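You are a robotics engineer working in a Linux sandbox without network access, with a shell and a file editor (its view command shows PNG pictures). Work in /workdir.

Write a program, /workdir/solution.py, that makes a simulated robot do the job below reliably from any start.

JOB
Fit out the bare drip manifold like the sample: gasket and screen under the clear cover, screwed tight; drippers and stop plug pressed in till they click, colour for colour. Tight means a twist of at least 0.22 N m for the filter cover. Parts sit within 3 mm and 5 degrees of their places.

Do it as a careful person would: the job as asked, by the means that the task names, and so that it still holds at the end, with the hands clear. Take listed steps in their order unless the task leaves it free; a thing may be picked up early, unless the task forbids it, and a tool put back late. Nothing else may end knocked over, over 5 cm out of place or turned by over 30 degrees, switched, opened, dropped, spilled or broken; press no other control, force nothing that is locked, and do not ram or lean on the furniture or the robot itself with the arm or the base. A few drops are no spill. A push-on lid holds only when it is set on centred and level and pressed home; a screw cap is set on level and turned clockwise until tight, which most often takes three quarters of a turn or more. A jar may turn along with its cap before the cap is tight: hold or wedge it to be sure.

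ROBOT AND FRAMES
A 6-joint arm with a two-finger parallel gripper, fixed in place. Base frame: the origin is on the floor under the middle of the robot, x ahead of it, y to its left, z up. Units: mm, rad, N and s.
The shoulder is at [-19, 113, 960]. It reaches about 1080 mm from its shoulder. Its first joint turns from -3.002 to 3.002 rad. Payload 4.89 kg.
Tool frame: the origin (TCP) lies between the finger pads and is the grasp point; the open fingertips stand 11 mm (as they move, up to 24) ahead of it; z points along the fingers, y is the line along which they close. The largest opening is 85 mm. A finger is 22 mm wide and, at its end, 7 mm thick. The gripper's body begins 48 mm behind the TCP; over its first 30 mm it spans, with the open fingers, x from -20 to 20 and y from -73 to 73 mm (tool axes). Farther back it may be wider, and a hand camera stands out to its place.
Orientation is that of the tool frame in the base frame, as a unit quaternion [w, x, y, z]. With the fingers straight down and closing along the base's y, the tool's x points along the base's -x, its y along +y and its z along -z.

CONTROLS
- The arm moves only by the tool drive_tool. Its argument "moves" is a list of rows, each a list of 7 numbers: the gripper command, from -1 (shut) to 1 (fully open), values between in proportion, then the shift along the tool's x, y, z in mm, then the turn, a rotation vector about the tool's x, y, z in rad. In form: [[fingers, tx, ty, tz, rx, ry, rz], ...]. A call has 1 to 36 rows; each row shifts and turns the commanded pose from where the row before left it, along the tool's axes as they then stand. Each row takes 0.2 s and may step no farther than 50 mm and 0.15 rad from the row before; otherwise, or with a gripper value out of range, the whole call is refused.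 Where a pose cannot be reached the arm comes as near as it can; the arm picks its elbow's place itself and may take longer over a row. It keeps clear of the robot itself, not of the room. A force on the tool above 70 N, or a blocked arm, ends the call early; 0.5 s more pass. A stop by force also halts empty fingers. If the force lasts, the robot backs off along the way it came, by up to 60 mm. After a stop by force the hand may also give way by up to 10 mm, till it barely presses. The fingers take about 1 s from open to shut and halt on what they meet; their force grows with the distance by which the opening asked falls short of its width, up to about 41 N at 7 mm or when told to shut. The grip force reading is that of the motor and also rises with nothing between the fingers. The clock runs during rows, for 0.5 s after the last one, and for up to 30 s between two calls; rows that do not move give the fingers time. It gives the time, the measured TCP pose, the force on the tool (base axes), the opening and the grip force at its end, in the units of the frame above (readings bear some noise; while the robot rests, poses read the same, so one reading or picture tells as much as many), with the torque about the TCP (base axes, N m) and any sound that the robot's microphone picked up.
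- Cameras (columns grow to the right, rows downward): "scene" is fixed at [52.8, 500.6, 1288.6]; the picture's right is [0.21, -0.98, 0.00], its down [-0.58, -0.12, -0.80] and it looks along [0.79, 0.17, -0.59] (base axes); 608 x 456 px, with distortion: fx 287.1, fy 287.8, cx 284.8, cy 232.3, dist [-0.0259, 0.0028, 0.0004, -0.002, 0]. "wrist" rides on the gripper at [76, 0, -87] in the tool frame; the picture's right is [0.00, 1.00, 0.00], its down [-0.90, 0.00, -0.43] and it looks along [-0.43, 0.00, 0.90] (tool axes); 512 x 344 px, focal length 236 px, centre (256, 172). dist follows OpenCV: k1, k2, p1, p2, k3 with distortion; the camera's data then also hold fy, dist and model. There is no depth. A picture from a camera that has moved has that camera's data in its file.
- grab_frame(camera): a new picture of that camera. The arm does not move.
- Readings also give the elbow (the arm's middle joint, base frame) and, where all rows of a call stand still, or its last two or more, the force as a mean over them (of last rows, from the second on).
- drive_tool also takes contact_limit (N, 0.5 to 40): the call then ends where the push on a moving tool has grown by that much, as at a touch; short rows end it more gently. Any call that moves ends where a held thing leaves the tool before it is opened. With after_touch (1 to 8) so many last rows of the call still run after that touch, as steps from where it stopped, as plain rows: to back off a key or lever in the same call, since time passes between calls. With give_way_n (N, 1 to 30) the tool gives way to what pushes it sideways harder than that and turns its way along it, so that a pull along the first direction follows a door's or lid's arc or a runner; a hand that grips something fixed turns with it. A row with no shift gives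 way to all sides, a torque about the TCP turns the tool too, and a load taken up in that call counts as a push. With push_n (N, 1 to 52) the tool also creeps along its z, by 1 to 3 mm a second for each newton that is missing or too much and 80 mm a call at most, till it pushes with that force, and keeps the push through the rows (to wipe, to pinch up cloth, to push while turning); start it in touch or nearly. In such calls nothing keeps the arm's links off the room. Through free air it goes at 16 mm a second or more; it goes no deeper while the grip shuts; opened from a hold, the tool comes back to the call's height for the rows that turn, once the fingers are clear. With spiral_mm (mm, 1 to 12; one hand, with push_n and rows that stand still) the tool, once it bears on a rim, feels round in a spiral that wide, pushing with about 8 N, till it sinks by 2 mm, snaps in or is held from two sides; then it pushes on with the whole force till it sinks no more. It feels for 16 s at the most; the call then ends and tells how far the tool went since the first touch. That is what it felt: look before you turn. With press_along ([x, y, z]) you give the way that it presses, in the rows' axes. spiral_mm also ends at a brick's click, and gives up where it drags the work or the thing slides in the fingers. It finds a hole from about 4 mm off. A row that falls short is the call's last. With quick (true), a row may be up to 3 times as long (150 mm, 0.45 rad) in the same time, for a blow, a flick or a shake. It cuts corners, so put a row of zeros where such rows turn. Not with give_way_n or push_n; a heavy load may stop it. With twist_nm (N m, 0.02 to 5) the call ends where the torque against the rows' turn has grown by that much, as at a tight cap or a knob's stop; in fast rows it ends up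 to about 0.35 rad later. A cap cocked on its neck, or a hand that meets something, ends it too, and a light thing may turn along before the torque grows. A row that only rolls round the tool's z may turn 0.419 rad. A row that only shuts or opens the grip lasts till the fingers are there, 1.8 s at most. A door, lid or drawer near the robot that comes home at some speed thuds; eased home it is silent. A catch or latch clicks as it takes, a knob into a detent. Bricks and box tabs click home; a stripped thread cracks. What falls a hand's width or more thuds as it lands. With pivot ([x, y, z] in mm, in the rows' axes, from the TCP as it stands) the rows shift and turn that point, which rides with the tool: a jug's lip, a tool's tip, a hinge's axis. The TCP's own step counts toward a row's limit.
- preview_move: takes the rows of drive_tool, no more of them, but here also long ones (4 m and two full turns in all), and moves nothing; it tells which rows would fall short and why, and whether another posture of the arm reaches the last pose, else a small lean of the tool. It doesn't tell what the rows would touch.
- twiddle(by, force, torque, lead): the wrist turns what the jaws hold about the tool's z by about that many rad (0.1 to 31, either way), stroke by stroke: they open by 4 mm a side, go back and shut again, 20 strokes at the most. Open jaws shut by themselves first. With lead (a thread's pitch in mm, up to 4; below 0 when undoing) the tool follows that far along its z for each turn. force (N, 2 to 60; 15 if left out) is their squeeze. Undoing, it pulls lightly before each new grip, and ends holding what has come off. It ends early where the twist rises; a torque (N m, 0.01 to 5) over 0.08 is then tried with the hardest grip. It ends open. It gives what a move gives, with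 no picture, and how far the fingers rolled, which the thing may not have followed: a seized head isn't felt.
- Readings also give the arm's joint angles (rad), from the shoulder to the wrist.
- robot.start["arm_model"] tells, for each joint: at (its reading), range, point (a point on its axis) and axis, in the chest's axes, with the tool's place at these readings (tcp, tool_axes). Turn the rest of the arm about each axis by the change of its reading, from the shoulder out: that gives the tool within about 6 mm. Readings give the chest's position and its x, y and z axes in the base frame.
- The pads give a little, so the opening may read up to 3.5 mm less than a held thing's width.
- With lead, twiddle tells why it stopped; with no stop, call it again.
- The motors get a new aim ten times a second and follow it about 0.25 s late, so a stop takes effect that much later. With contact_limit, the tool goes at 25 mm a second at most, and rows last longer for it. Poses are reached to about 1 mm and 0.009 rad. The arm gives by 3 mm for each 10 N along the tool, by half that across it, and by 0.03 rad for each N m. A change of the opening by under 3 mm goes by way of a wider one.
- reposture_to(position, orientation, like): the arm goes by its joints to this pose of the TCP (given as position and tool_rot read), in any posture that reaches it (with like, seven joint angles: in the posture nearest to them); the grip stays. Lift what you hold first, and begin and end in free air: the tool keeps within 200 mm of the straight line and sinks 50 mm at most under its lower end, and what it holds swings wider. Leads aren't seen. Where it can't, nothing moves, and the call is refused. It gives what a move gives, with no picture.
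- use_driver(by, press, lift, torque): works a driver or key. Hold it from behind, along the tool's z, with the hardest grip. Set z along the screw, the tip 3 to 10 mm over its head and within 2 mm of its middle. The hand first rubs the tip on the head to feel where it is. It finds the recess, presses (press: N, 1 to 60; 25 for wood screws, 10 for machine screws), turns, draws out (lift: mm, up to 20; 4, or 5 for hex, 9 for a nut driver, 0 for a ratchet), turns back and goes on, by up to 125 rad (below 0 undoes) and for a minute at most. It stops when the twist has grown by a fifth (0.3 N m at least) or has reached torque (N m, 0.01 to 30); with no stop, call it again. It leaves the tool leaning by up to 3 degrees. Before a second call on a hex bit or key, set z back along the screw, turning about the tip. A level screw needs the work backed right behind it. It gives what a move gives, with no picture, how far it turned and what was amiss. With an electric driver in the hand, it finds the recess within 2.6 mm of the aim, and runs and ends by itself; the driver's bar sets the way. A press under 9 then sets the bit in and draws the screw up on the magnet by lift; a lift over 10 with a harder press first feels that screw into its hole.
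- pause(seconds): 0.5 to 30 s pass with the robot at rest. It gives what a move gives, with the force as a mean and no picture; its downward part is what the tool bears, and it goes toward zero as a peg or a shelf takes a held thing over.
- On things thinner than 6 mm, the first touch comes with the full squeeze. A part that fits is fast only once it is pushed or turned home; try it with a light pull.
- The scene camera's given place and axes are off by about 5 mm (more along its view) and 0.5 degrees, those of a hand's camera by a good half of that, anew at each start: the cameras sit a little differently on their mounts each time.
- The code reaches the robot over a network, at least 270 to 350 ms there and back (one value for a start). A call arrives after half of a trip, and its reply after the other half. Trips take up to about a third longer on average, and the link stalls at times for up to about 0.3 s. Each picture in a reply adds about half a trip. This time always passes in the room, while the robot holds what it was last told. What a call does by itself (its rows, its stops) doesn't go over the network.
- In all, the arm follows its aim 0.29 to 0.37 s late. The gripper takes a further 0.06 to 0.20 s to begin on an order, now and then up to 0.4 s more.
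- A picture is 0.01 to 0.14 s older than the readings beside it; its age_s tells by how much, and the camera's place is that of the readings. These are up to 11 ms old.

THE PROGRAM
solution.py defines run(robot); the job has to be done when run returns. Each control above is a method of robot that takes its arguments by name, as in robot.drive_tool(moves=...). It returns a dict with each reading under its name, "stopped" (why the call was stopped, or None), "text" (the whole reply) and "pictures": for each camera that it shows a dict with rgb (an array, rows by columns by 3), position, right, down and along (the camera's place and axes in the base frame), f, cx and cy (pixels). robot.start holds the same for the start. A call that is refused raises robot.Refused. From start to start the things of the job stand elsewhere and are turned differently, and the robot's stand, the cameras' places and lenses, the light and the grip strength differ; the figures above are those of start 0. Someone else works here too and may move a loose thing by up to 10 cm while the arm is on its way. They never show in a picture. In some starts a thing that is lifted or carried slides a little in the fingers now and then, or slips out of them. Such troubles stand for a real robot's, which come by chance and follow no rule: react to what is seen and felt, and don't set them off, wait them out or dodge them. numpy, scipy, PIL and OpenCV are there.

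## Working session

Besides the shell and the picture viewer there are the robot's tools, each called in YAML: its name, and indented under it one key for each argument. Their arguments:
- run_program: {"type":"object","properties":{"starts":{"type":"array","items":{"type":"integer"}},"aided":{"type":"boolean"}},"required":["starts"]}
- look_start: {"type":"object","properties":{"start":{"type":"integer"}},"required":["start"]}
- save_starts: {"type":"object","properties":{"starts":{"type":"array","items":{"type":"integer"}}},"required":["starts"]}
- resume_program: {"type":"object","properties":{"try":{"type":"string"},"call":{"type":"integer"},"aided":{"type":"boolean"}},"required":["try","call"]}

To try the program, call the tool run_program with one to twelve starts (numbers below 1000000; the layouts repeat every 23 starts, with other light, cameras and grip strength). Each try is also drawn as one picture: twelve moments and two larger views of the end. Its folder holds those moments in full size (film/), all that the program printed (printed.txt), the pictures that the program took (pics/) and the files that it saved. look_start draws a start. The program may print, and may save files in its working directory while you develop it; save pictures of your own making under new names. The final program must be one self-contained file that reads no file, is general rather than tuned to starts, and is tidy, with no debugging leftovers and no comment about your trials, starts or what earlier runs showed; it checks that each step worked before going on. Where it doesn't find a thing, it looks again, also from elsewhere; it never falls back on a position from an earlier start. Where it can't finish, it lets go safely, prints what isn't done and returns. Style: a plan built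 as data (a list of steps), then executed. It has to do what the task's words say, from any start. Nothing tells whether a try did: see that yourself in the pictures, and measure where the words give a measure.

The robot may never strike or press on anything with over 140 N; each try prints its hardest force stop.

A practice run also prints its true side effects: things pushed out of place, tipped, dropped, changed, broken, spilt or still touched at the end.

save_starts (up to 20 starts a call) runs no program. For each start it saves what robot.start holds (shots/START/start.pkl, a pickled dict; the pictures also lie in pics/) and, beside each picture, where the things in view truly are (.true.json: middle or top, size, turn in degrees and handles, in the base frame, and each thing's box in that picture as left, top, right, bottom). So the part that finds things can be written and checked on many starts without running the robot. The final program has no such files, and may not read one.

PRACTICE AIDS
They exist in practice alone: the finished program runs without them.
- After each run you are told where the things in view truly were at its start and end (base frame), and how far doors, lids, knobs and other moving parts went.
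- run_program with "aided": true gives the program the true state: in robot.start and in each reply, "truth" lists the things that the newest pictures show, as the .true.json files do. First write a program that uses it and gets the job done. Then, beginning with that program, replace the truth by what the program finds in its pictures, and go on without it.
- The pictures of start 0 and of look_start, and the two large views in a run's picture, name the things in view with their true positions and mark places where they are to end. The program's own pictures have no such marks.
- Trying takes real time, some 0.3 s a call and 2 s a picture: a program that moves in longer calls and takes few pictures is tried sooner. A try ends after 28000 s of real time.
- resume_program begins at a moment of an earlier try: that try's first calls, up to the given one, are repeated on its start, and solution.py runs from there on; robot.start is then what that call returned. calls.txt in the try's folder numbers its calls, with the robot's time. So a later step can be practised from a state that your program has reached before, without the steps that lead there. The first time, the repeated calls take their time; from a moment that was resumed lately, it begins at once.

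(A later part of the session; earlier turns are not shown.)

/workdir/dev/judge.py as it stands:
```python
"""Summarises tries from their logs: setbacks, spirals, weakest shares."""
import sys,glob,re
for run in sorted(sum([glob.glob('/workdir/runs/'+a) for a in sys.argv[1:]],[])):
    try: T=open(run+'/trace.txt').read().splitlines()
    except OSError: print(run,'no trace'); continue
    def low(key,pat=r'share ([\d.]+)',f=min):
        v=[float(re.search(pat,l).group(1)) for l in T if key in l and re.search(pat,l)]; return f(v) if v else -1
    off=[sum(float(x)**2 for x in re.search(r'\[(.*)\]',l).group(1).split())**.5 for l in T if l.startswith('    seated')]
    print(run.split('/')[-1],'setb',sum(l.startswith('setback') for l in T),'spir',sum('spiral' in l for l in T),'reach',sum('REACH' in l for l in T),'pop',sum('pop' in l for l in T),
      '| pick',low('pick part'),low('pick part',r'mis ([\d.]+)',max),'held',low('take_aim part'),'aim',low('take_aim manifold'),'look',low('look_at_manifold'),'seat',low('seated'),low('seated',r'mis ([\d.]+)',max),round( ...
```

run_program:
  starts: [63,66,68,78,79,80,81,82,83,84,85,86]
  aided: true

```text
start 63: the program ran to its end; ended at 799 s after 340 calls; force stops 0; side effects: none; picture: runs/023_start63/film.png
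truly, at the start (base frame, mm): bare drip manifold middle [386.0, -585.0, 764.0], turned -86.0 degrees; gasket middle [303.0, -379.0, 754.0], turned -174.0 degrees; filter screen middle [389.0, -428.0, 769.0], turned -121.0 degrees; filter cover middle [561.0, -346.0, 770.0], turned -154.0 degrees; dripper middle [303.0, -580.0, 762.0], turned 180.0 degrees; dripper middle [283.0, -763.0, 758.0], turned 42.0 degrees; stop plug middle [328.0, -823.0, 752.0], turned 16.0 degrees; dripper middle [303.0, -472.0, 762.0], turned 180.0 degrees; dripper middle [261.0, -518.0, 758.0], turned 88.0 degrees; dripper middle [303.0, -616.0, 762.0], turned 180.0 degrees; dripper middle [303.0, -508.0, 762.0], turned 180.0 degrees; sample drip manifold middle [495.0, -580.0, 789.0], turned -90.0 degrees; gasket rest middle [303.0, -379.0, 746.0], turned -84.0 degrees; dripper holder middle [303.0, -580.0, 747.0], turned -90.0 degrees; mouldy soil block middle [570.0, -440.0, 761.0], turned -160.0 degrees; vermiculite cup middle [700.0, -530.0, 783.0], turned 180.0 degrees
truly, at the end (base frame, mm): bare drip manifold middle [383.0, -583.0, 764.0], turned -88.0 degrees; gasket middle [378.0, -494.0, 776.0], turned -176.0 degrees; filter screen middle [377.0, -494.0, 803.0], turned -123.0 degrees; filter cover middle [376.0, -493.0, 808.0], turned 178.0 degrees; dripper middle [379.0, -549.0, 782.0], turned -6.0 degrees; dripper middle [380.0, -573.0, 782.0], turned 41.0 degrees; stop plug middle [381.0, -597.0, 776.0], turned 10.0 degrees; dripper middle [382.0, -621.0, 782.0], turned 138.0 degrees; dripper middle [383.0, -645.0, 782.0], turned 83.0 degrees; dripper middle [384.0, -669.0, 782.0], turned 179.0 degrees; dripper middle [385.0, -693.0, 782.0], turned -174.0 degrees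; sample drip manifold middle [495.0, -580.0, 789.0], turned -90.0 degrees; dripper holder middle [304.0, -580.0, 747.0], turned -90.0 degrees; mouldy soil block middle [570.0, -440.0, 761.0], turned -160.0 degrees; gasket rest middle [304.0, -379.0, 746.0], turned -84.0 degrees; seed dish middle [720.0, -690.0, 753.0], turned 180.0 degrees
the manifold is fitted out
t 799.0 pics 61 cpu 87

start 66: the program ran to its end; ended at 802 s after 344 calls; force stops 0; side effects: none; picture: runs/023_start66/film.png
truly, at the start (base frame, mm): bare drip manifold middle [310.0, 722.0, 764.0], turned 45.0 degrees; gasket middle [223.0, 530.0, 754.0], turned -41.0 degrees; filter screen middle [52.0, 701.0, 769.0], turned 42.0 degrees; filter cover middle [136.0, 597.0, 770.0], turned 96.0 degrees; dripper middle [348.0, 655.0, 762.0], turned -46.0 degrees; dripper middle [472.0, 805.0, 758.0], turned -134.0 degrees; stop plug middle [501.0, 845.0, 752.0], turned 131.0 degrees; dripper middle [516.0, 799.0, 758.0], turned -53.0 degrees; dripper middle [322.0, 630.0, 762.0], turned -46.0 degrees; dripper middle [374.0, 680.0, 762.0], turned -46.0 degrees; dripper middle [297.0, 604.0, 762.0], turned -46.0 degrees; gasket rest middle [223.0, 530.0, 746.0], turned 49.0 degrees
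truly, at the end (base frame, mm): bare drip manifold middle [310.0, 721.0, 764.0], turned 45.0 degrees; gasket middle [248.0, 656.0, 776.0], turned -41.0 degrees; filter screen middle [248.0, 656.0, 803.0], turned 29.0 degrees; filter cover middle [248.0, 656.0, 808.0], turned 70.0 degrees; dripper middle [288.0, 695.0, 782.0], turned -46.0 degrees; dripper middle [305.0, 712.0, 782.0], turned 4.0 degrees; stop plug middle [322.0, 729.0, 776.0], turned -72.0 degrees; dripper middle [340.0, 746.0, 782.0], turned 145.0 degrees; dripper middle [357.0, 763.0, 782.0], turned -10.0 degrees; dripper middle [374.0, 779.0, 782.0], turned -45.0 degrees; dripper middle [391.0, 796.0, 782.0], turned -76.0 degrees; sample drip manifold middle [237.0, 795.0, 789.0], turned 45.0 degrees; dripper holder middle [348.0, 657.0, 747.0], turned 44.0 degrees; mouldy soil block middle [85.0, 750.0, 761.0], turned -25.0 degrees; gasket rest middle [223.0, 530.0, 746.0], turned 49.0 degrees; vermiculite cup middle [57.0, 905.0, 783.0], turned -45.0 degrees
the manifold is fitted out
t 802.3 pics 60 cpu 85

start 68: the program ran to its end; ended at 796 s after 333 calls; force stops 0; side effects: none; picture: runs/023_start68/film.png
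truly, at the start (base frame, mm): bare drip manifold middle [691.0, -280.0, 764.0], turned -90.0 degrees; gasket middle [621.0, -92.0, 754.0], turned -179.0 degrees; filter screen middle [902.0, -80.0, 769.0], turned -64.0 degrees; filter cover middle [789.0, -106.0, 770.0], turned -144.0 degrees; dripper middle [610.0, -273.0, 762.0], turned -176.0 degrees; dripper middle [632.0, -432.0, 758.0], turned 138.0 degrees; stop plug middle [745.0, -493.0, 752.0], turned -141.0 degrees; dripper middle [602.0, -165.0, 762.0], turned -176.0 degrees; dripper middle [792.0, -435.0, 758.0], turned 135.0 degrees; dripper middle [623.0, -489.0, 758.0], turned -161.0 degrees; dripper middle [688.0, -123.0, 758.0], turned -67.0 degrees; gasket rest middle [621.0, -92.0, 746.0], turned -89.0 degrees; dripper holder middle [610.0, -273.0, 747.0], turned -86.0 degrees; sample drip manifold middle [795.0, -280.0, 789.0], turned -90.0 degrees
truly, at the end (base frame, mm): bare drip manifold middle [690.0, -280.0, 764.0], turned -90.0 degrees; gasket middle [687.0, -190.0, 776.0], turned -166.0 degrees; filter screen middle [688.0, -191.0, 803.0], turned -167.0 degrees; filter cover middle [688.0, -190.0, 808.0], turned -129.0 degrees; dripper middle [687.0, -246.0, 782.0], turned -2.0 degrees; dripper middle [687.0, -270.0, 782.0], turned 84.0 degrees; stop plug middle [687.0, -294.0, 776.0], turned -154.0 degrees; dripper middle [687.0, -318.0, 782.0], turned 149.0 degrees; dripper middle [687.0, -342.0, 782.0], turned 135.0 degrees; dripper middle [687.0, -366.0, 782.0], turned -171.0 degrees; dripper middle [687.0, -390.0, 782.0], turned -103.0 degrees; dripper holder middle [610.0, -273.0, 747.0], turned -86.0 degrees; sample drip manifold middle [795.0, -280.0, 789.0], turned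 -90.0 degrees; gasket rest middle [621.0, -92.0, 746.0], turned -89.0 degrees; mouldy soil block middle [870.0, -140.0, 761.0], turned -160.0 degrees; vermiculite cup middle [1000.0, -230.0, 783.0], turned 180.0 degrees
the manifold is fitted out
t 795.8 pics 60 cpu 81

start 78: the program ran to its end; ended at 866 s after 350 calls; force stops 0; side effects: none; picture: runs/023_start78/film.png
truly, at the start (base frame, mm): bare drip manifold middle [689.0, 507.0, 764.0], turned -47.0 degrees; gasket middle [490.0, 580.0, 754.0], turned -141.0 degrees; filter screen middle [522.0, 642.0, 769.0], turned 155.0 degrees; filter cover middle [617.0, 743.0, 770.0], turned -138.0 degrees; dripper middle [635.0, 408.0, 762.0], turned -138.0 degrees; dripper middle [806.0, 315.0, 758.0], turned -10.0 degrees; stop plug middle [856.0, 283.0, 752.0], turned -21.0 degrees; dripper middle [563.0, 488.0, 762.0], turned -138.0 degrees; dripper middle [756.0, 311.0, 758.0], turned 22.0 degrees; dripper middle [638.0, 669.0, 758.0], turned -86.0 degrees; dripper middle [571.0, 604.0, 758.0], turned 94.0 degrees; gasket rest middle [490.0, 580.0, 746.0], turned -51.0 degrees
truly, at the end (base frame, mm): bare drip manifold middle [688.0, 506.0, 764.0], turned -46.0 degrees; gasket middle [623.0, 569.0, 776.0], turned 58.0 degrees; filter screen middle [623.0, 570.0, 803.0], turned -3.0 degrees; filter cover middle [623.0, 569.0, 808.0], turned 72.0 degrees; dripper middle [662.0, 529.0, 782.0], turned 30.0 degrees; dripper middle [679.0, 511.0, 782.0], turned 20.0 degrees; stop plug middle [695.0, 494.0, 776.0], turned -33.0 degrees; dripper middle [712.0, 477.0, 782.0], turned -95.0 degrees; dripper middle [729.0, 459.0, 782.0], turned -2.0 degrees; dripper middle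 [745.0, 442.0, 782.0], turned 88.0 degrees; dripper middle [762.0, 425.0, 782.0], turned -123.0 degrees; sample drip manifold middle [760.0, 576.0, 789.0], turned -45.0 degrees; dripper holder middle [636.0, 408.0, 747.0], turned -48.0 degrees; gasket rest middle [490.0, 579.0, 746.0], turned -51.0 degrees; mouldy soil block middle [714.0, 728.0, 761.0], turned -115.0 degrees; vermiculite cup middle [870.0, 757.0, 783.0], turned -135.0 degrees
setback: fit the cover: the cover is not where it was
the manifold is fitted out
t 865.4 pics 70 cpu 104

start 79: the program ran to its end; ended at 812 s after 325 calls; force stops 0; side effects: none; picture: runs/023_start79/film.png
truly, at the start (base frame, mm): bare drip manifold middle [240.0, 793.0, 764.0], turned 45.0 degrees; gasket middle [147.0, 591.0, 754.0], turned -40.0 degrees; filter screen middle [39.0, 760.0, 769.0], turned 62.0 degrees; filter cover middle [81.0, 646.0, 770.0], turned 114.0 degrees; dripper middle [117.0, 699.0, 758.0], turned -164.0 degrees; dripper middle [340.0, 928.0, 758.0], turned -1.0 degrees; stop plug middle [345.0, 779.0, 756.0], turned -38.0 degrees; dripper middle [233.0, 638.0, 762.0], turned -38.0 degrees; dripper middle [278.0, 694.0, 762.0], turned -38.0 degrees; dripper middle [489.0, 886.0, 758.0], turned -9.0 degrees; dripper middle [75.0, 738.0, 758.0], turned 67.0 degrees; gasket rest middle [147.0, 591.0, 746.0], turned 50.0 degrees; dripper holder middle [300.0, 723.0, 747.0], turned 52.0 degrees; sample drip manifold middle [166.0, 866.0, 789.0], turned 45.0 degrees; mouldy soil block middle [14.0, 820.0, 761.0], turned -25.0 degrees
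truly, at the end (base frame, mm): bare drip manifold middle [234.0, 790.0, 764.0], turned 45.0 degrees; gasket middle [172.0, 724.0, 776.0], turned -4.0 degrees; filter screen middle [172.0, 724.0, 803.0], turned -56.0 degrees; filter cover middle [172.0, 724.0, 808.0], turned 98.0 degrees; dripper middle [212.0, 764.0, 782.0], turned 23.0 degrees; dripper middle [229.0, 781.0, 782.0], turned 167.0 degrees; stop plug middle [246.0, 798.0, 776.0], turned -50.0 degrees; dripper middle [263.0, 814.0, 782.0], turned -62.0 degrees; dripper middle [280.0, 831.0, 782.0], turned -33.0 degrees; dripper middle [298.0, 848.0, 782.0], turned 2.0 degrees; dripper middle [315.0, 865.0, 782.0], turned 36.0 degrees; sample drip manifold middle [166.0, 866.0, 789.0], turned 45.0 degrees; dripper holder middle [300.0, 723.0, 747.0], turned 52.0 degrees; mouldy soil block middle [14.0, 820.0, 761.0], turned -25.0 degrees; gasket rest middle [147.0, 591.0, 746.0], turned 50.0 degrees; vermiculite cup middle [-14.0, 976.0, 783.0], turned -45.0 degrees
the manifold is fitted out
t 811.8 pics 60 cpu 90

start 80: the program ran to its end; ended at 807 s after 322 calls; force stops 0; side effects: none; picture: runs/023_start80/film.png
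truly, at the start (base frame, mm): bare drip manifold middle [158.0, 837.0, 764.0], turned 45.0 degrees; gasket middle [39.0, 621.0, 754.0], turned -46.0 degrees; filter screen middle [139.0, 649.0, 769.0], turned -60.0 degrees; filter cover middle [-94.0, 743.0, 770.0], turned -45.0 degrees; dripper middle [230.0, 741.0, 758.0], turned -49.0 degrees; dripper middle [316.0, 858.0, 758.0], turned 136.0 degrees; stop plug middle [247.0, 817.0, 756.0], turned -45.0 degrees; dripper middle [120.0, 689.0, 762.0], turned -45.0 degrees; dripper middle [76.0, 671.0, 758.0], turned -51.0 degrees; dripper middle [221.0, 791.0, 762.0], turned -45.0 degrees; dripper middle [145.0, 715.0, 762.0], turned -45.0 degrees; gasket rest middle [39.0, 621.0, 746.0], turned 44.0 degrees; dripper holder middle [196.0, 766.0, 747.0], turned 45.0 degrees
truly, at the end (base frame, mm): bare drip manifold middle [156.0, 834.0, 764.0], turned 46.0 degrees; gasket middle [96.0, 767.0, 776.0], turned -46.0 degrees; filter screen middle [96.0, 767.0, 803.0], turned -89.0 degrees; filter cover middle [96.0, 768.0, 808.0], turned -68.0 degrees; dripper middle [135.0, 808.0, 782.0], turned 119.0 degrees; dripper middle [152.0, 825.0, 782.0], turned 130.0 degrees; stop plug middle [168.0, 842.0, 776.0], turned -62.0 degrees; dripper middle [185.0, 860.0, 782.0], turned -74.0 degrees; dripper middle [202.0, 877.0, 782.0], turned -52.0 degrees; dripper middle [218.0, 894.0, 782.0], turned 135.0 degrees; dripper middle [235.0, 911.0, 782.0], turned -69.0 degrees; sample drip manifold middle [60.0, 902.0, 789.0], turned 45.0 degrees; dripper holder middle [198.0, 765.0, 747.0], turned 45.0 degrees; mouldy soil block middle [-92.0, 856.0, 761.0], turned -25.0 degrees; gasket rest middle [39.0, 621.0, 746.0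], turned 44.0 degrees; seed dish middle [-21.0, 1138.0, 753.0], turned -45.0 degrees
the manifold is fitted out
t 807.2 pics 61 cpu 83

start 81: the program ran to its end; ended at 1086 s after 439 calls; force stops 0; side effects: none; picture: runs/023_start81/film.png
truly, at the start (base frame, mm): bare drip manifold middle [488.0, 595.0, 764.0], turned 1.0 degrees; gasket middle [297.0, 503.0, 754.0], turned -93.0 degrees; filter screen middle [361.0, 470.0, 769.0], turned -87.0 degrees; filter cover middle [287.0, 600.0, 770.0], turned -5.0 degrees; dripper middle [735.0, 525.0, 758.0], turned 41.0 degrees; dripper middle [657.0, 669.0, 758.0], turned -66.0 degrees; stop plug middle [621.0, 474.0, 752.0], turned -130.0 degrees; dripper middle [361.0, 516.0, 762.0], turned -90.0 degrees; dripper middle [651.0, 551.0, 758.0], turned 168.0 degrees; dripper middle [505.0, 516.0, 762.0], turned -90.0 degrees; dripper middle [332.0, 657.0, 758.0], turned 22.0 degrees; dripper holder middle [469.0, 516.0, 747.0], turned 0.0 degrees; gasket rest middle [297.0, 503.0, 746.0], turned -3.0 degrees
truly, at the end (base frame, mm): bare drip manifold middle [487.0, 594.0, 764.0], turned 1.0 degrees; gasket middle [397.0, 589.0, 776.0], turned -70.0 degrees; filter screen middle [397.0, 588.0, 803.0], turned -130.0 degrees; filter cover middle [397.0, 589.0, 808.0], turned -7.0 degrees; dripper middle [453.0, 591.0, 782.0], turned -152.0 degrees; dripper middle [477.0, 591.0, 782.0], turned -66.0 degrees; stop plug middle [501.0, 592.0, 776.0], turned -67.0 degrees; dripper middle [525.0, 592.0, 782.0], turned -119.0 degrees; dripper middle [549.0, 593.0, 782.0], turned 161.0 degrees; dripper middle [573.0, 593.0, 782.0], turned -102.0 degrees; dripper middle [597.0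, 594.0, 782.0], turned 35.0 degrees; sample drip manifold middle [480.0, 695.0, 789.0], turned 0.0 degrees; dripper holder middle [469.0, 516.0, 747.0], turned 0.0 degrees; mouldy soil block middle [340.0, 770.0, 761.0], turned -70.0 degrees; gasket rest middle [297.0, 503.0, 746.0], turned -3.0 degrees; vermiculite cup middle [430.0, 900.0, 783.0], turned -90.0 degrees
setback: fit the stop plug: the stop plug is not where it was
the manifold is fitted out
t 1085.8 pics 82 cpu 145

start 82: the program ran to its end; ended at 857 s after 365 calls; force stops 0; side effects: none; picture: runs/023_start82/film.png
truly, at the start (base frame, mm): bare drip manifold middle [269.0, 646.0, 764.0], turned 92.0 degrees; gasket middle [330.0, 438.0, 754.0], turned 0.0 degrees; filter screen middle [387.0, 441.0, 769.0], turned 79.0 degrees; filter cover middle [83.0, 418.0, 770.0], turned -16.0 degrees; dripper middle [346.0, 821.0, 758.0], turned 31.0 degrees; dripper middle [244.0, 830.0, 758.0], turned -80.0 degrees; stop plug middle [302.0, 852.0, 752.0], turned 143.0 degrees; dripper middle [274.0, 480.0, 758.0], turned -158.0 degrees; dripper middle [347.0, 594.0, 762.0], turned 0.0 degrees; dripper middle [392.0, 709.0, 758.0], turned -168.0 degrees; dripper middle [388.0, 516.0, 758.0], turned -164.0 degrees; plastic plant pot middle [-200.0, 450.0, 785.0], turned 0.0 degrees; plastic plant pot middle [-60.0, 440.0, 785.0], turned 0.0 degrees; vermiculite cup middle [-50.0, 580.0, 783.0], turned 0.0 degrees; mouldy soil block middle [80.0, 490.0, 761.0], turned 20.0 degrees; plant label middle [-208.0, 666.0, 741.0], turned 3.0 degrees
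truly, at the end (base frame, mm): bare drip manifold middle [268.0, 646.0, 764.0], turned 92.0 degrees; gasket middle [273.0, 556.0, 776.0], turned 42.0 degrees; filter screen middle [274.0, 557.0, 803.0], turned 78.0 degrees; filter cover middle [274.0, 556.0, 808.0], turned -15.0 degrees; dripper middle [272.0, 612.0, 782.0], turned -179.0 degrees; dripper middle [271.0, 636.0, 782.0], turned -98.0 degrees; stop plug middle [270.0, 660.0, 776.0], turned 156.0 degrees; dripper middle [270.0, 684.0, 782.0], turned -151.0 degrees; dripper middle [269.0, 708.0, 782.0], turned 24.0 degrees; dripper middle [268.0, 732.0, 782.0], turned -155.0 degrees; dripper middle [267.0, 756.0, 782.0], turned -164.0 degrees; sample drip manifold middle [155.0, 630.0, 789.0], turned 90.0 degrees; dripper holder middle [347.0, 630.0, 747.0], turned 90.0 degrees; mouldy soil block middle [80.0, 490.0, 761.0], turned 20.0 degrees; gasket rest middle [330.0, 438.0, 746.0], turned 90.0 degrees; vermiculite cup middle [-50.0, 580.0, 783.0], turned 0.0 degrees
setback: screw the cover tight: the cover does not come tight
setback: fit the dripper of port 2: the seat of the dripper of port 2 is not where it was
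the manifold is fitted out
t 857.2 pics 68 cpu 91

start 83: the program ran to its end; ended at 792 s after 334 calls; force stops 0; side effects: none; picture: runs/023_start83/film.png
truly, at the start (base frame, mm): bare drip manifold middle [398.0, 818.0, 764.0], turned 47.0 degrees; gasket middle [307.0, 603.0, 754.0], turned -49.0 degrees; filter screen middle [197.0, 650.0, 769.0], turned 31.0 degrees; filter cover middle [182.0, 734.0, 770.0], turned 157.0 degrees; dripper middle [592.0, 818.0, 758.0], turned -176.0 degrees; dripper middle [510.0, 802.0, 762.0], turned -46.0 degrees; stop plug middle [484.0, 777.0, 756.0], turned -46.0 degrees; dripper middle [354.0, 653.0, 762.0], turned -46.0 degrees; dripper middle [406.0, 702.0, 762.0], turned -46.0 degrees; dripper middle [458.0, 752.0, 762.0], turned -46.0 degrees; dripper middle [438.0, 668.0, 758.0], turned 58.0 degrees
truly, at the end (base frame, mm): bare drip manifold middle [397.0, 817.0, 764.0], turned 47.0 degrees; gasket middle [338.0, 749.0, 776.0], turned -37.0 degrees; filter screen middle [338.0, 748.0, 803.0], turned 37.0 degrees; filter cover middle [338.0, 748.0, 808.0], turned 155.0 degrees; dripper middle [376.0, 790.0, 782.0], turned -44.0 degrees; dripper middle [392.0, 807.0, 782.0], turned -64.0 degrees; stop plug middle [409.0, 825.0, 776.0], turned -53.0 degrees; dripper middle [425.0, 842.0, 782.0], turned -52.0 degrees; dripper middle [441.0, 860.0, 782.0], turned -101.0 degrees; dripper middle [457.0, 878.0, 782.0], turned -76.0 degrees; dripper middle [474.0, 895.0, 782.0], turned -122.0 degrees; sample drip manifold middle [308.0, 866.0, 789.0], turned 45.0 degrees; dripper holder middle [432.0, 727.0, 747.0], turned 44.0 degrees; mouldy soil block middle [156.0, 820.0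, 761.0], turned -25.0 degrees; gasket rest middle [307.0, 603.0, 746.0], turned 41.0 degrees; vermiculite cup middle [127.0, 976.0, 783.0], turned -45.0 degrees
the manifold is fitted out
t 792.0 pics 60 cpu 89

start 84: the program ran to its end; ended at 798 s after 323 calls; force stops 0; side effects: none; picture: runs/023_start84/film.png
truly, at the start (base frame, mm): bare drip manifold middle [275.0, 821.0, 764.0], turned 44.0 degrees; gasket middle [174.0, 648.0, 754.0], turned -42.0 degrees; filter screen middle [100.0, 660.0, 769.0], turned -138.0 degrees; filter cover middle [82.0, 723.0, 770.0], turned 57.0 degrees; dripper middle [337.0, 766.0, 762.0], turned -45.0 degrees; dripper middle [414.0, 842.0, 762.0], turned -45.0 degrees; stop plug middle [489.0, 897.0, 752.0], turned -37.0 degrees; dripper middle [302.0, 672.0, 758.0], turned 56.0 degrees; dripper middle [251.0, 637.0, 758.0], turned -49.0 degrees; dripper middle [363.0, 791.0, 762.0], turned -45.0 degrees; dripper middle [286.0, 715.0, 762.0], turned -45.0 degrees; gasket rest middle [174.0, 648.0, 746.0], turned 48.0 degrees; mouldy soil block middle [49.0, 856.0, 761.0], turned -25.0 degrees
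truly, at the end (base frame, mm): bare drip manifold middle [275.0, 820.0, 764.0], turned 44.0 degrees; gasket middle [211.0, 756.0, 776.0], turned -35.0 degrees; filter screen middle [212.0, 756.0, 803.0], turned 6.0 degrees; filter cover middle [212.0, 756.0, 808.0], turned -144.0 degrees; dripper middle [252.0, 795.0, 782.0], turned 123.0 degrees; dripper middle [270.0, 811.0, 782.0], turned -45.0 degrees; stop plug middle [287.0, 828.0, 776.0], turned -68.0 degrees; dripper middle [304.0, 844.0, 782.0], turned 44.0 degrees; dripper middle [322.0, 861.0, 782.0], turned -60.0 degrees; dripper middle [339.0, 878.0, 782.0], turned -46.0 degrees; dripper middle [356.0, 894.0, 782.0], turned 147.0 degrees; sample drip manifold middle [202.0, 902.0, 789.0], turned 45.0 degrees; dripper holder middle [338.0, 766.0, 747.0], turned 45.0 degrees; mouldy soil block middle [49.0, 856.0, 761.0], turned -25.0 degrees; gasket rest middle [174.0, 648.0, 746.0], turned 48.0 degrees; vermiculite cup middle [21.0, 1011.0, 783.0], turned -45.0 degrees
the manifold is fitted out
t 798.0 pics 60 cpu 83

start 85: the program ran to its end; ended at 922 s after 379 calls; force stops 0; side effects: none; picture: runs/023_start85/film.png
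truly, at the start (base frame, mm): bare drip manifold middle [764.0, -73.0, 764.0], turned -41.0 degrees; gasket middle [585.0, -6.0, 754.0], turned -128.0 degrees; filter screen middle [770.0, 247.0, 769.0], turned 125.0 degrees; filter cover middle [624.0, 102.0, 770.0], turned -147.0 degrees; dripper middle [838.0, -275.0, 758.0], turned -17.0 degrees; dripper middle [913.0, -205.0, 758.0], turned 33.0 degrees; stop plug middle [758.0, -180.0, 756.0], turned -135.0 degrees; dripper middle [631.0, -53.0, 762.0], turned -135.0 degrees; dripper middle [682.0, -104.0, 762.0], turned -135.0 degrees; dripper middle [689.0, -177.0, 758.0], turned -51.0 degrees; dripper middle [671.0, 69.0, 758.0], turned -6.0 degrees; dripper holder middle [707.0, -129.0, 747.0], turned -45.0 degrees; gasket rest middle [585.0, -6.0, 746.0], turned -38.0 degrees; sample drip manifold middle [831.0, 11.0, 789.0], turned -45.0 degrees; mouldy soil block middle [785.0, 163.0, 761.0], turned -115.0 degrees
truly, at the end (base frame, mm): bare drip manifold middle [764.0, -73.0, 764.0], turned -41.0 degrees; gasket middle [694.0, -16.0, 776.0], turned -128.0 degrees; filter screen middle [693.0, -17.0, 803.0], turned 96.0 degrees; filter cover middle [694.0, -16.0, 808.0], turned -135.0 degrees; dripper middle [736.0, -53.0, 782.0], turned 150.0 degrees; dripper middle [755.0, -69.0, 782.0], turned 34.0 degrees; stop plug middle [773.0, -85.0, 776.0], turned -145.0 degrees; dripper middle [791.0, -101.0, 782.0], turned -177.0 degrees; dripper middle [809.0, -116.0, 782.0], turned 45.0 degrees; dripper middle [827.0, -132.0, 782.0], turned -63.0 degrees; dripper middle [845.0, -148.0, 782.0], turned -42.0 degrees; sample drip manifold middle [831.0, 11.0, 789.0], turned -45.0 degrees; dripper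 holder middle [707.0, -130.0, 747.0], turned -45.0 degrees; gasket rest middle [585.0, -6.0, 746.0], turned -38.0 degrees; mouldy soil block middle [785.0, 163.0, 761.0], turned -115.0 degrees; vermiculite cup middle [940.0, 191.0, 783.0], turned -135.0 degrees
setback: fit the stop plug: the stop plug has left the hand
the manifold is fitted out
t 921.9 pics 73 cpu 103

start 86: the program ran to its end; ended at 831 s after 345 calls; force stops 0; side effects: none; picture: runs/023_start86/film.png
truly, at the start (base frame, mm): bare drip manifold middle [386.0, -585.0, 764.0], turned -86.0 degrees; gasket middle [303.0, -379.0, 754.0], turned -174.0 degrees; filter screen middle [389.0, -428.0, 769.0], turned -121.0 degrees; filter cover middle [561.0, -346.0, 770.0], turned -154.0 degrees; dripper middle [303.0, -580.0, 762.0], turned 180.0 degrees; dripper middle [303.0, -472.0, 762.0], turned 180.0 degrees; dripper middle [261.0, -518.0, 758.0], turned 88.0 degrees; dripper middle [303.0, -616.0, 762.0], turned 180.0 degrees; dripper middle [303.0, -508.0, 762.0], turned 180.0 degrees; gasket rest middle [303.0, -379.0, 746.0], turned -84.0 degrees; mouldy soil block middle [570.0, -440.0, 761.0], turned -160.0 degrees; plastic plant pot middle [710.0, -390.0, 785.0], turned 180.0 degrees; sample drip manifold middle [495.0, -580.0, 789.0], turned -90.0 degrees
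truly, at the end (base frame, mm): bare drip manifold middle [385.0, -584.0, 764.0], turned -86.0 degrees; gasket middle [376.0, -494.0, 776.0], turned -174.0 degrees; filter screen middle [376.0, -495.0, 803.0], turned -122.0 degrees; filter cover middle [376.0, -494.0, 808.0], turned 79.0 degrees; dripper middle [380.0, -550.0, 782.0], turned -6.0 degrees; dripper middle [381.0, -574.0, 782.0], turned 48.0 degrees; stop plug middle [383.0, -598.0, 776.0], turned 11.0 degrees; dripper middle [385.0, -622.0, 782.0], turned 137.0 degrees; dripper middle [386.0, -646.0, 782.0], turned 88.0 degrees; dripper middle [388.0, -670.0, 782.0], turned -180.0 degrees; dripper middle [389.0, -694.0, 782.0], turned -168.0 degrees; sample drip manifold middle [495.0, -580.0, 789.0], turned -90.0 degrees; dripper holder middle [304.0, -579.0, 747.0], turned -90.0 degrees; mouldy soil block middle [570.0, -440.0, 761.0], turned -160.0 degrees; gasket rest middle [303.0, -379.0, 746.0], turned -84.0 degrees; vermiculite cup middle [700.0, -530.0, 783.0], turned 180.0 degrees
the manifold is fitted out
t 830.8 pics 65 cpu 98
```

```bash
cd /workdir && python dev/judge.py '023_*'; for r in 78 81 82 85; do echo == $r; grep -n -B3 -A9 "^setback" runs/023_start$r/trace.txt | cut -c1-210; done
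```

```text
023_start63 setb 0 spir 0 reach 0 pop 0 | pick 0.85 0.54 held 0.67 aim 0.69 look 0.63 seat 0.67 0.48 1.9 | the manifold is fitted out t 799.0
023_start66 setb 0 spir 1 reach 0 pop 0 | pick 0.77 0.47 held 0.64 aim 0.63 look 0.66 seat 0.63 0.53 1.1 | the manifold is fitted out t 802.3
023_start68 setb 0 spir 0 reach 0 pop 0 | pick 0.9 0.34 held 0.62 aim 0.69 look 0.61 seat 0.65 0.52 1.4 | the manifold is fitted out t 795.8
023_start78 setb 1 spir 0 reach 0 pop 0 | pick 0.11 0.68 held 0.59 aim 0.66 look 0.6 seat 0.67 0.53 1.7 | the manifold is fitted out t 865.4
023_start79 setb 0 spir 1 reach 0 pop 0 | pick 0.87 0.44 held 0.61 aim 0.74 look 0.39 seat 0.59 0.36 1.3 | the manifold is fitted out t 811.8
023_start80 setb 0 spir 1 reach 0 pop 0 | pick 0.83 0.58 held 0.61 aim 0.71 look 0.63 seat 0.65 0.49 1.7 | the manifold is fitted out t 807.2
023_start81 setb 1 spir 0 reach 0 pop 0 | pick 0.03 3.0 held 0.58 aim 0.65 look 0.56 seat 0.56 0.47 1.0 | the manifold is fitted out t 1085.
023_start82 setb 2 spir 0 reach 0 pop 0 | pick 0.86 0.57 held 0.56 aim 0.55 look 0.34 seat 0.62 0.52 1.4 | the manifold is fitted out t 857.2
023_start83 setb 0 spir 0 reach 0 pop 0 | pick 0.78 0.48 held 0.62 aim 0.76 look 0.61 seat 0.68 0.41 1.3 | the manifold is fitted out t 792.0
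023_start84 setb 0 spir 0 reach 0 pop 0 | pick 0.85 0.49 held 0.64 aim 0.76 look 0.66 seat 0.7 0.62 1.4 | the manifold is fitted out t 798.0
023_start85 setb 1 spir 1 reach 0 pop 0 | pick 0.85 0.49 held 0.6 aim 0.57 look 0.58 seat 0.2 1.07 10.1 | the manifold is fitted out t 921.9
023_start86 setb 0 spir 0 reach 0 pop 0 | pick 0.84 0.4 held 0.57 aim 0.72 look 0.65 seat 0.59 0.52 1.9 | the manifold is fitted out t 830.8
== 78
27-    seated screen [-0.05  0.2   0.25] share 0.87 mis 0.53
28-done: fit the screen
29-    pick part d(tool) [-4.55  7.05  0.81] share 0.11 mis 0.68 w 63.9 pitch -10
30:setback: fit the cover: the cover is not where it was
31-    look_at_manifold manifold d(tool) [ 0.32 -0.39  0.02] dyaw 0.04 share 0.93
32-    look_at_manifold manifold d(tool) [-0.12 -0.15 -0.01] dyaw -0.04 share 0.93
33-    look_at_manifold manifold d(tool) [-0.02 -0.01 -0.  ] dyaw -0.00 share 0.60
34-    sightings cover [618. 743. 740.] (220, 290) [581.5 656.8 740.1] y0 t0 s0.85
35-    sightings cover [582. 657. 740.] (90, 200) [581.8 656.3 740.1] y0 t0 s0.81
36-    pick part d(tool) [-0.51 -0.31  0.  ] share 0.86 mis 0.15 w 63.9 pitch 0
37-    take_aim part d(tool) [-1.83 -1.5  -0.01] share 0.59 mis 0.22 w 43.4 pitch 0
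38-    take_aim manifold d(tool) [ 0.33 -0.45 -0.  ] dyaw -0.20 share 0.90
39-    take_aim part d(tool) [0.22 0.57 0.  ] share 0.66 mis 0.22 w 43.4 pitch -0
== 81
81-    #297 drive_tool {'contact_limit': 4} [454.5, 590.7, 800.7] [-1.8, 2.9, -1.9] 15.6 snap  stopped in row 10: the force on the tool changed by as much as was asked; t 
82-done: fit the dripper of port 1
83-    pick part d(tool) [-0.82  5.01 -0.03] share 0.03 mis 3.00 w 28.4 pitch -0
84:setback: fit the stop plug: the stop plug is not where it was
85-    look_at_manifold manifold d(tool) [-0.35  0.16 -0.02] dyaw -0.06 share 0.79
86-    look_at_manifold manifold d(tool) [1.7  2.47 0.11] dyaw 0.90 share 0.75
87-    look_at_manifold manifold d(tool) [ 0.16 -1.42  0.01] dyaw 0.99 share 0.56
88-    sightings stop plug [619. 474. 740.] (220, 290) [695.3 530.1 747.7] y221 t90 s0.81
89-    sightings stop plug [695. 530. 748.] (54, 200) [695.3 530.6 747.7] y220 t90 s1.03
90-    #347 drive_tool {'contact_limit': 3} [695.8, 616.3, 764.5] [-0.2, 0.1, -0.2] 15.8   stopped in row 23: the force on the tool changed by as much as was asked; t 
91-    #348 drive_tool {'push_n': 2} [695.8, 616.3, 764.4] [-0.26, -0.07, 2.01] 15.8    
92-    sightings stop plug [687. 631. 748.] (220, 290) [686.5 628.6 747.7] y119 t90 s0.99
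93-    sightings stop plug [686. 629. 748.] (54, 200) [686.5 628.7 747.7] y119 t90 s1.06
== 82
42-    #145 twiddle {'by': 25, 'force': 25, 'torque': 0.3, 'lead': 2.0} [266.4, 810.9, 838.8] [0.38, 0.18, -0.09] 0.1  0.0 the jaws are shut, and hold nothing 
43-    #146 twiddle {'by': 25, 'force': 25, 'torque': 0.3, 'lead': 2.0} [266.4, 810.9, 838.8] [0.02, -0.06, 0.06] 0.1  0.0 the jaws are shut, and hold nothing 
44-    #147 twiddle {'by': 25, 'force': 25, 'torque': 0.3, 'lead': 2.0} [266.4, 810.9, 838.8] [0.15, 0.01, 0.07] 0.1  0.0 the jaws are shut, and hold nothing 
45:setback: screw the cover tight: the cover does not come tight
46-    look_at_manifold manifold d(tool) [-0.39  0.15 -0.02] dyaw -0.09 share 0.42
47-    look_at_manifold manifold d(tool) [0.21 0.2  0.01] dyaw -0.08 share 0.43
48-    look_at_manifold manifold d(tool) [-0.03  0.13 -0.  ] dyaw -0.03 share 0.96
49-    #163 twiddle {'by': 25, 'force': 25, 'torque': 0.3, 'lead': 2.0} [273.9, 556.1, 833.2] [-0.06, 0.02, -0.05] 64.9  18.5  
50-    #164 twiddle {'by': 25, 'force': 25, 'torque': 0.3, 'lead': 2.0} [273.7, 555.2, 833.6] [-0.28, 0.12, 0.04] 65.6  0.663 the twist at the wrist rose to the torque asked for 
51-    #165 twiddle {'by': 25, 'force': 25, 'torque': 0.3, 'lead': 2.0} [273.7, 555.3, 833.9] [-0.08, -0.13, 0.07] 64.7  0.0 the twist at the wrist rose to the torque asked for 
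52-    look_at_manifold manifold d(tool) [ 0.52 -0.2   0.03] dyaw -0.04 share 0.80
53-    look_at_manifold manifold d(tool) [-0.22 -0.5  -0.01] dyaw -0.07 share 0.80
54-    look_at_manifold manifold d(tool) [ 0.1  -0.34  0.  ] dyaw -0.06 share 0.78
--
87-    take_aim manifold d(tool) [-0.43  0.25  0.  ] dyaw -0.00 share 0.72
88-    take_aim part d(tool) [-0.11 -0.24  0.  ] share 0.82 mis 0.79 w 15.7 pitch -0
89-    take_aim manifold d(tool) [-0.19  0.05  0.  ] dyaw 0.01 share 0.55
90:setback: fit the dripper of port 2: the seat of the dripper of port 2 is not where it was
91-    look_at_manifold manifold d(tool) [0.   0.14 0.  ] dyaw 0.01 share 0.82
92-    look_at_manifold manifold d(tool) [0.24 0.22 0.01] dyaw 0.06 share 0.34
93-    look_at_manifold manifold d(tool) [0.33 0.24 0.02] dyaw 0.06 share 0.83
94-    take_aim part d(tool) [ 0.08 -0.22 -0.  ] share 0.82 mis 0.80 w 15.7 pitch -0
95-    take_aim manifold d(tool) [-0.9   0.32  0.  ] dyaw 0.02 share 0.75
96-    take_aim part d(tool) [-0.38 -0.08  0.  ] share 0.76 mis 0.83 w 15.7 pitch -0
97-    take_aim manifold d(tool) [-0.09 -0.11  0.  ] dyaw -0.00 share 0.61
98-    #305 drive_tool {'contact_limit': 4} [271.0, 635.5, 801.1] [0.5, -0.4, -2.3] 15.7 snap  stopped in row 10: the force on the tool changed by as much as was asked; t 
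99-done: fit the dripper of port 2
== 85
90-done: fit the dripper of port 1
91-    pick part d(tool) [ 0.28 -0.2  -0.  ] share 1.00 mis 0.07 w 28.3 pitch -0
92-    #309 drive_tool {} [756.1, -180.4, 863.6] [0.3, -0.1, -2.0] 0.0   stopped in row 7: the held thing left the tool; the commanded pose is now t 
93:setback: fit the stop plug: the stop plug has left the hand
94-    look_at_manifold manifold d(tool) [-0.48  0.81 -0.03] dyaw 0.01 share 0.83
95-    look_at_manifold manifold d(tool) [1.43 1.98 0.09] dyaw 0.78 share 0.81
96-    look_at_manifold manifold d(tool) [-0.53 -0.79 -0.03] dyaw 0.75 share 0.59
97-    look_at_manifold manifold d(tool) [ 0.05 -0.05  0.  ] dyaw -0.02 share 0.82
98-    look_at_manifold manifold d(tool) [1.6  2.16 0.1 ] dyaw 0.95 share 0.78
99-    look_at_manifold manifold d(tool) [-0.88 -1.27 -0.05] dyaw 0.96 share 0.58
100-    seated stop [-0.42  1.35  9.96] share 0.22 mis 1.06
101-    seated stop [-0.37  1.38  5.76] share 0.20 mis 1.06
102-    seated stop [ 2.32 -0.55  1.53] share 0.20 mis 1.07
```

```bash
cd /workdir && sed -n 26,42p runs/023_start82/trace.txt | cut -c1-170; echo; sed -n 102,140p runs/023_start85/trace.txt | cut -c1-190; echo; sed -n 93,125p runs/023_start81/trace.txt | cut -c1-190; grep -n "look_at" runs/023_start86/trace.txt runs/023_start79/trace.txt| cut -c1-140
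```

```text
    look_at_manifold manifold d(tool) [ 0.45 -0.17  0.03] dyaw -0.05 share 0.76
    seated screen [0.2  0.86 0.25] share 0.86 mis 0.30
done: fit the screen
    pick part d(tool) [-0.27 -0.59  0.  ] share 0.86 mis 0.57 w 64.2 pitch 0
    take_aim part d(tool) [-0.55  1.82  0.  ] share 0.64 mis 0.59 w 44.0 pitch -0
    take_aim manifold d(tool) [-0.04  0.19  0.  ] dyaw 0.02 share 0.91
    take_aim part d(tool) [-0.19 -0.4   0.  ] share 0.59 mis 0.48 w 44.0 pitch 0
    take_aim manifold d(tool) [-0.44 -0.18  0.  ] dyaw -0.02 share 0.92
    #127 drive_tool {'contact_limit': 4} [274.0, 555.7, 838.5] [-0.3, -1.3, -3.1] 44.0   stopped in row 6: the force on the tool changed by as much as was asked; th 
done: fit the cover
    look_at_manifold manifold d(tool) [-0.55  0.65 -0.03] dyaw -0.20 share 0.76
    look_at_manifold manifold d(tool) [-0.05 -0.63 -0.  ] dyaw -0.04 share 0.76
    look_at_manifold manifold d(tool) [ 0.06 -0.43  0.  ] dyaw 0.01 share 0.77
    #142 twiddle {'by': 25, 'force': 25, 'torque': 0.3, 'lead': 2.0} [266.4, 810.9, 838.8] [-0.02, -0.03, 0.06] 0.1  0.0 the jaws are shut, and hold nothing 
    #143 twiddle {'by': 25, 'force': 25, 'torque': 0.3, 'lead': 2.0} [266.4, 810.9, 838.8] [-0.16, -0.14, -0.08] 0.1  0.0 the jaws are shut, and hold nothing 
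    #144 twiddle {'by': 25, 'force': 25, 'torque': 0.3, 'lead': 2.0} [266.4, 810.9, 838.8] [-0.08, 0.0, -0.09] 0.1  0.0 the jaws are shut, and hold nothing 
    #145 twiddle {'by': 25, 'force': 25, 'torque': 0.3, 'lead': 2.0} [266.4, 810.9, 838.8] [0.38, 0.18, -0.09] 0.1  0.0 the jaws are shut, and hold nothing 

    seated stop [ 2.32 -0.55  1.53] share 0.20 mis 1.07
    sightings stop plug [ 756. -181.  826.] (220, 290) [ 755.5 -180.7  744. ] y0 t0 s1.38 | [ 755.9 -180.6  764. ] y1 t180 s0.81 | [640.1  46.3 747.7] y115 t90 s0.63 | [665.4  37.3 747.7] y1
    sightings stop plug [ 756. -181.  744.] (54, 200) [ 755.6 -180.6  744. ] y0 t0 s1.39 | [ 755.8 -180.2  764. ] y2 t180 s0.77
    pick part d(tool) [0.54 0.03 0.  ] share 0.95 mis 0.07 w 28.1 pitch 0
    take_aim part d(tool) [-0.4  -1.35  0.  ] share 0.62 mis 0.92 w 15.4 pitch -0
    take_aim manifold d(tool) [ 0.23  0.09 -0.  ] dyaw 0.09 share 0.83
    take_aim part d(tool) [-0.01  0.08  0.  ] share 0.72 mis 0.89 w 15.4 pitch 0
    take_aim manifold d(tool) [ 0.1  -0.13  0.  ] dyaw -0.12 share 0.87
    #366 drive_tool {'contact_limit': 4} [770.1, -82.8, 799.9] [-1.1, 3.0, -2.2] 15.4 snap  stopped in row 10: the force on the tool changed by as much as was asked; t 
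done: fit the stop plug
    look_at_manifold manifold d(tool) [ 0.27 -0.1   0.02] dyaw 0.05 share 0.86
    look_at_manifold manifold d(tool) [-0.43 -0.48 -0.02] dyaw 0.35 share 0.66
    look_at_manifold manifold d(tool) [-0.36 -1.41 -0.02] dyaw 0.86 share 0.66
    look_at_manifold manifold d(tool) [1.96 1.73 0.11] dyaw 0.88 share 0.86
    seated dripper [ 0.14 -0.01 -0.72] share 0.96 mis 0.05
    seated dripper [ 0.15 -0.21 -1.36] share 0.89 mis 0.13
    seated dripper [ 0.1  -0.03 -0.92] share 0.96 mis 0.14
    seated dripper [ 0.05 -0.1  -1.31] share 0.86 mis 0.19
    seated dripper [ 0.08  0.06 -0.64] share 0.92 mis 0.19
    seated dripper [-0.46  0.17 -2.52] share 0.87 mis 0.46
    seated stop [ 0.21  0.06 -0.8 ] share 0.93 mis 0.05
done: inspect the ports
the manifold is fitted out
t 921.9 pics 73 cpu 103

    sightings stop plug [686. 629. 748.] (54, 200) [686.5 628.7 747.7] y119 t90 s1.06
    #383 drive_tool {'contact_limit': 3} [696.2, 614.0, 767.2] [0.9, -0.5, 1.2] 15.8   stopped in row 23: the force on the tool changed by as much as was asked; t 
    #384 drive_tool {'push_n': 2} [696.5, 614.8, 767.3] [0.05, 0.0, 2.45] 15.8    
    sightings stop plug [687. 632. 740.] (220, 290) [685.1 630.8 740. ] y0 t0 s1.35 | [687.3 633.1 764. ] y0 t180 s0.82
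    sightings stop plug [685. 631. 740.] (54, 200) [685.3 630.8 740. ] y0 t0 s1.36 | [686.5 631.9 764. ] y11 t180 s0.79
    pick part d(tool) [0.31 0.14 0.  ] share 0.90 mis 0.09 w 28.3 pitch 0
    take_aim part d(tool) [-0.48 -1.76 -0.01] share 0.66 mis 0.77 w 15.6 pitch -0
    take_aim manifold d(tool) [-0.09 -0.25 -0.  ] dyaw 0.12 share 0.79
    take_aim part d(tool) [ 0.32  0.56 -0.  ] share 0.68 mis 0.85 w 15.6 pitch 0
    take_aim manifold d(tool) [ 0.16  0.36 -0.  ] dyaw -0.17 share 0.84
    #426 drive_tool {'contact_limit': 4} [498.8, 591.8, 799.1] [0.9, 0.5, -2.5] 15.6 snap  stopped in row 10: the force on the tool changed by as much as was asked; t 
done: fit the stop plug
    look_at_manifold manifold d(tool) [0.16 0.32 0.01] dyaw 0.12 share 0.81
    look_at_manifold manifold d(tool) [0.07 1.11 0.01] dyaw 0.32 share 0.81
    look_at_manifold manifold d(tool) [-0.77  0.1  -0.05] dyaw -0.44 share 0.81
    look_at_manifold manifold d(tool) [-0.45 -0.02 -0.03] dyaw 0.22 share 0.64
    look_at_manifold manifold d(tool) [0.1  2.1  0.01] dyaw -0.55 share 0.64
    seated dripper [-0.2  -0.03 -0.08] share 0.88 mis 0.14
    seated dripper [-0.03 -0.03 -0.35] share 0.86 mis 0.07
    seated dripper [-0.16  0.04  0.21] share 0.97 mis 0.04
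    seated dripper [ 0.05  0.05 -0.46] share 0.79 mis 0.07
    seated dripper [0.2  0.12 0.42] share 0.91 mis 0.13
    seated dripper [ 0.05  0.08 -0.45] share 0.89 mis 0.30
    seated stop [0.15 0.21 0.36] share 0.91 mis 0.10
done: inspect the ports
the manifold is fitted out
t 1085.8 pics 82 cpu 145
runs/023_start86/trace.txt:14:    look_at_manifold manifold d(tool) [ 0.06 -0.14  0.  ] dyaw -0.03 share 0.94
runs/023_start86/trace.txt:15:    look_at_manifold manifold d(tool) [-0.29 -0.28 -0.02] dyaw -0.29 share 0.94
runs/023_start86/trace.txt:16:    look_at_manifold manifold d(tool) [0.46 0.71 0.03] dyaw -0.26 share 0.68
runs/023_start86/trace.txt:25:    look_at_manifold manifold d(tool) [-0.28 -0.09 -0.02] dyaw -0.03 share 0.92
runs/023_start86/trace.txt:26:    look_at_manifold manifold d(tool) [-0.25 -0.68 -0.02] dyaw -0.37 share 0.92
runs/023_start86/trace.txt:27:    look_at_manifold manifold d(tool) [0.68 0.53 0.04] dyaw -0.31 share 0.65
runs/023_start86/trace.txt:37:    look_at_manifold manifold d(tool) [-0.7   0.77 -0.04] dyaw -0.03 share 0.83
runs/023_start86/trace.txt:38:    look_at_manifold manifold d(tool) [ 0.02 -0.29  0.  ] dyaw -0.06 share 0.83
runs/023_start86/trace.txt:39:    look_at_manifold manifold d(tool) [ 0.02 -0.1   0.  ] dyaw -0.01 share 0.69
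runs/023_start86/trace.txt:43:    look_at_manifold manifold d(tool) [-0.14 -0.13 -0.01] dyaw -0.04 share 0.88
runs/023_start86/trace.txt:44:    look_at_manifold manifold d(tool) [-0.23 -0.87 -0.02] dyaw -0.41 share 0.88
runs/023_start86/trace.txt:45:    look_at_manifold manifold d(tool) [0.71 0.52 0.04] dyaw -0.35 share 0.69
runs/023_start86/trace.txt:98:    look_at_manifold manifold d(tool) [ 0.25 -0.35  0.01] dyaw -0.08 share 0.86
runs/023_start86/trace.txt:99:    look_at_manifold manifold d(tool) [-1.13 -1.34 -0.07] dyaw 1.00 share 0.65
runs/023_start86/trace.txt:100:    look_at_manifold manifold d(tool) [-1.59 -0.56 -0.1 ] dyaw -1.01 share 0.86
runs/023_start86/trace.txt:101:    look_at_manifold manifold d(tool) [1.87 1.89 0.12] dyaw 0.98 share 0.86
runs/023_start86/trace.txt:102:    look_at_manifold manifold d(tool) [1.47 2.75 0.1 ] dyaw -1.01 share 0.65
runs/023_start79/trace.txt:13:    look_at_manifold manifold d(tool) [0.21 0.24 0.01] dyaw 0.06 share 0.92
runs/023_start79/trace.txt:14:    look_at_manifold manifold d(tool) [-0.44 -0.42 -0.03] dyaw -0.21 share 0.92
runs/023_start79/trace.txt:15:    look_at_manifold manifold d(tool) [0.3  0.21 0.02] dyaw -0.22 share 0.70
runs/023_start79/trace.txt:24:    look_at_manifold manifold d(tool) [-0.15 -0.07 -0.01] dyaw 0.03 share 0.85
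runs/023_start79/trace.txt:25:    look_at_manifold manifold d(tool) [-0.19  0.26 -0.01] dyaw -0.01 share 0.85
runs/023_start79/trace.txt:26:    look_at_manifold manifold d(tool) [0.21 0.12 0.01] dyaw -0.05 share 0.67
runs/023_start79/trace.txt:37:    look_at_manifold manifold d(tool) [-0.45 -1.18 -0.03] dyaw 0.24 share 0.39
runs/023_start79/trace.txt:38:    look_at_manifold manifold d(tool) [0.59 0.24 0.04] dyaw 0.14 share 0.80
runs/023_start79/trace.txt:39:    look_at_manifold manifold d(tool) [-0.81 -0.66 -0.05] dyaw -0.41 share 0.80
runs/023_start79/trace.txt:40:    look_at_manifold manifold d(tool) [0.39 0.41 0.02] dyaw -0.29 share 0.70
runs/023_start79/trace.txt:44:    look_at_manifold manifold d(tool) [-0.07  0.08 -0.  ] dyaw -0.03 share 0.84
runs/023_start79/trace.txt:45:    look_at_manifold manifold d(tool) [-0.5  -0.33 -0.03] dyaw -0.22 share 0.84
runs/023_start79/trace.txt:46:    look_at_manifold manifold d(tool) [0.3  0.19 0.02] dyaw -0.18 share 0.69
runs/023_start79/trace.txt:99:    look_at_manifold manifold d(tool) [ 0.16 -0.42  0.01] dyaw -0.08 share 0.84
runs/023_start79/trace.txt:100:    look_at_manifold manifold d(tool) [-0.28 -1.05 -0.02] dyaw 0.55 share 0.65
runs/023_start79/trace.txt:101:    look_at_manifold manifold d(tool) [1.36 0.78 0.08] dyaw 0.55 share 0.84
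```

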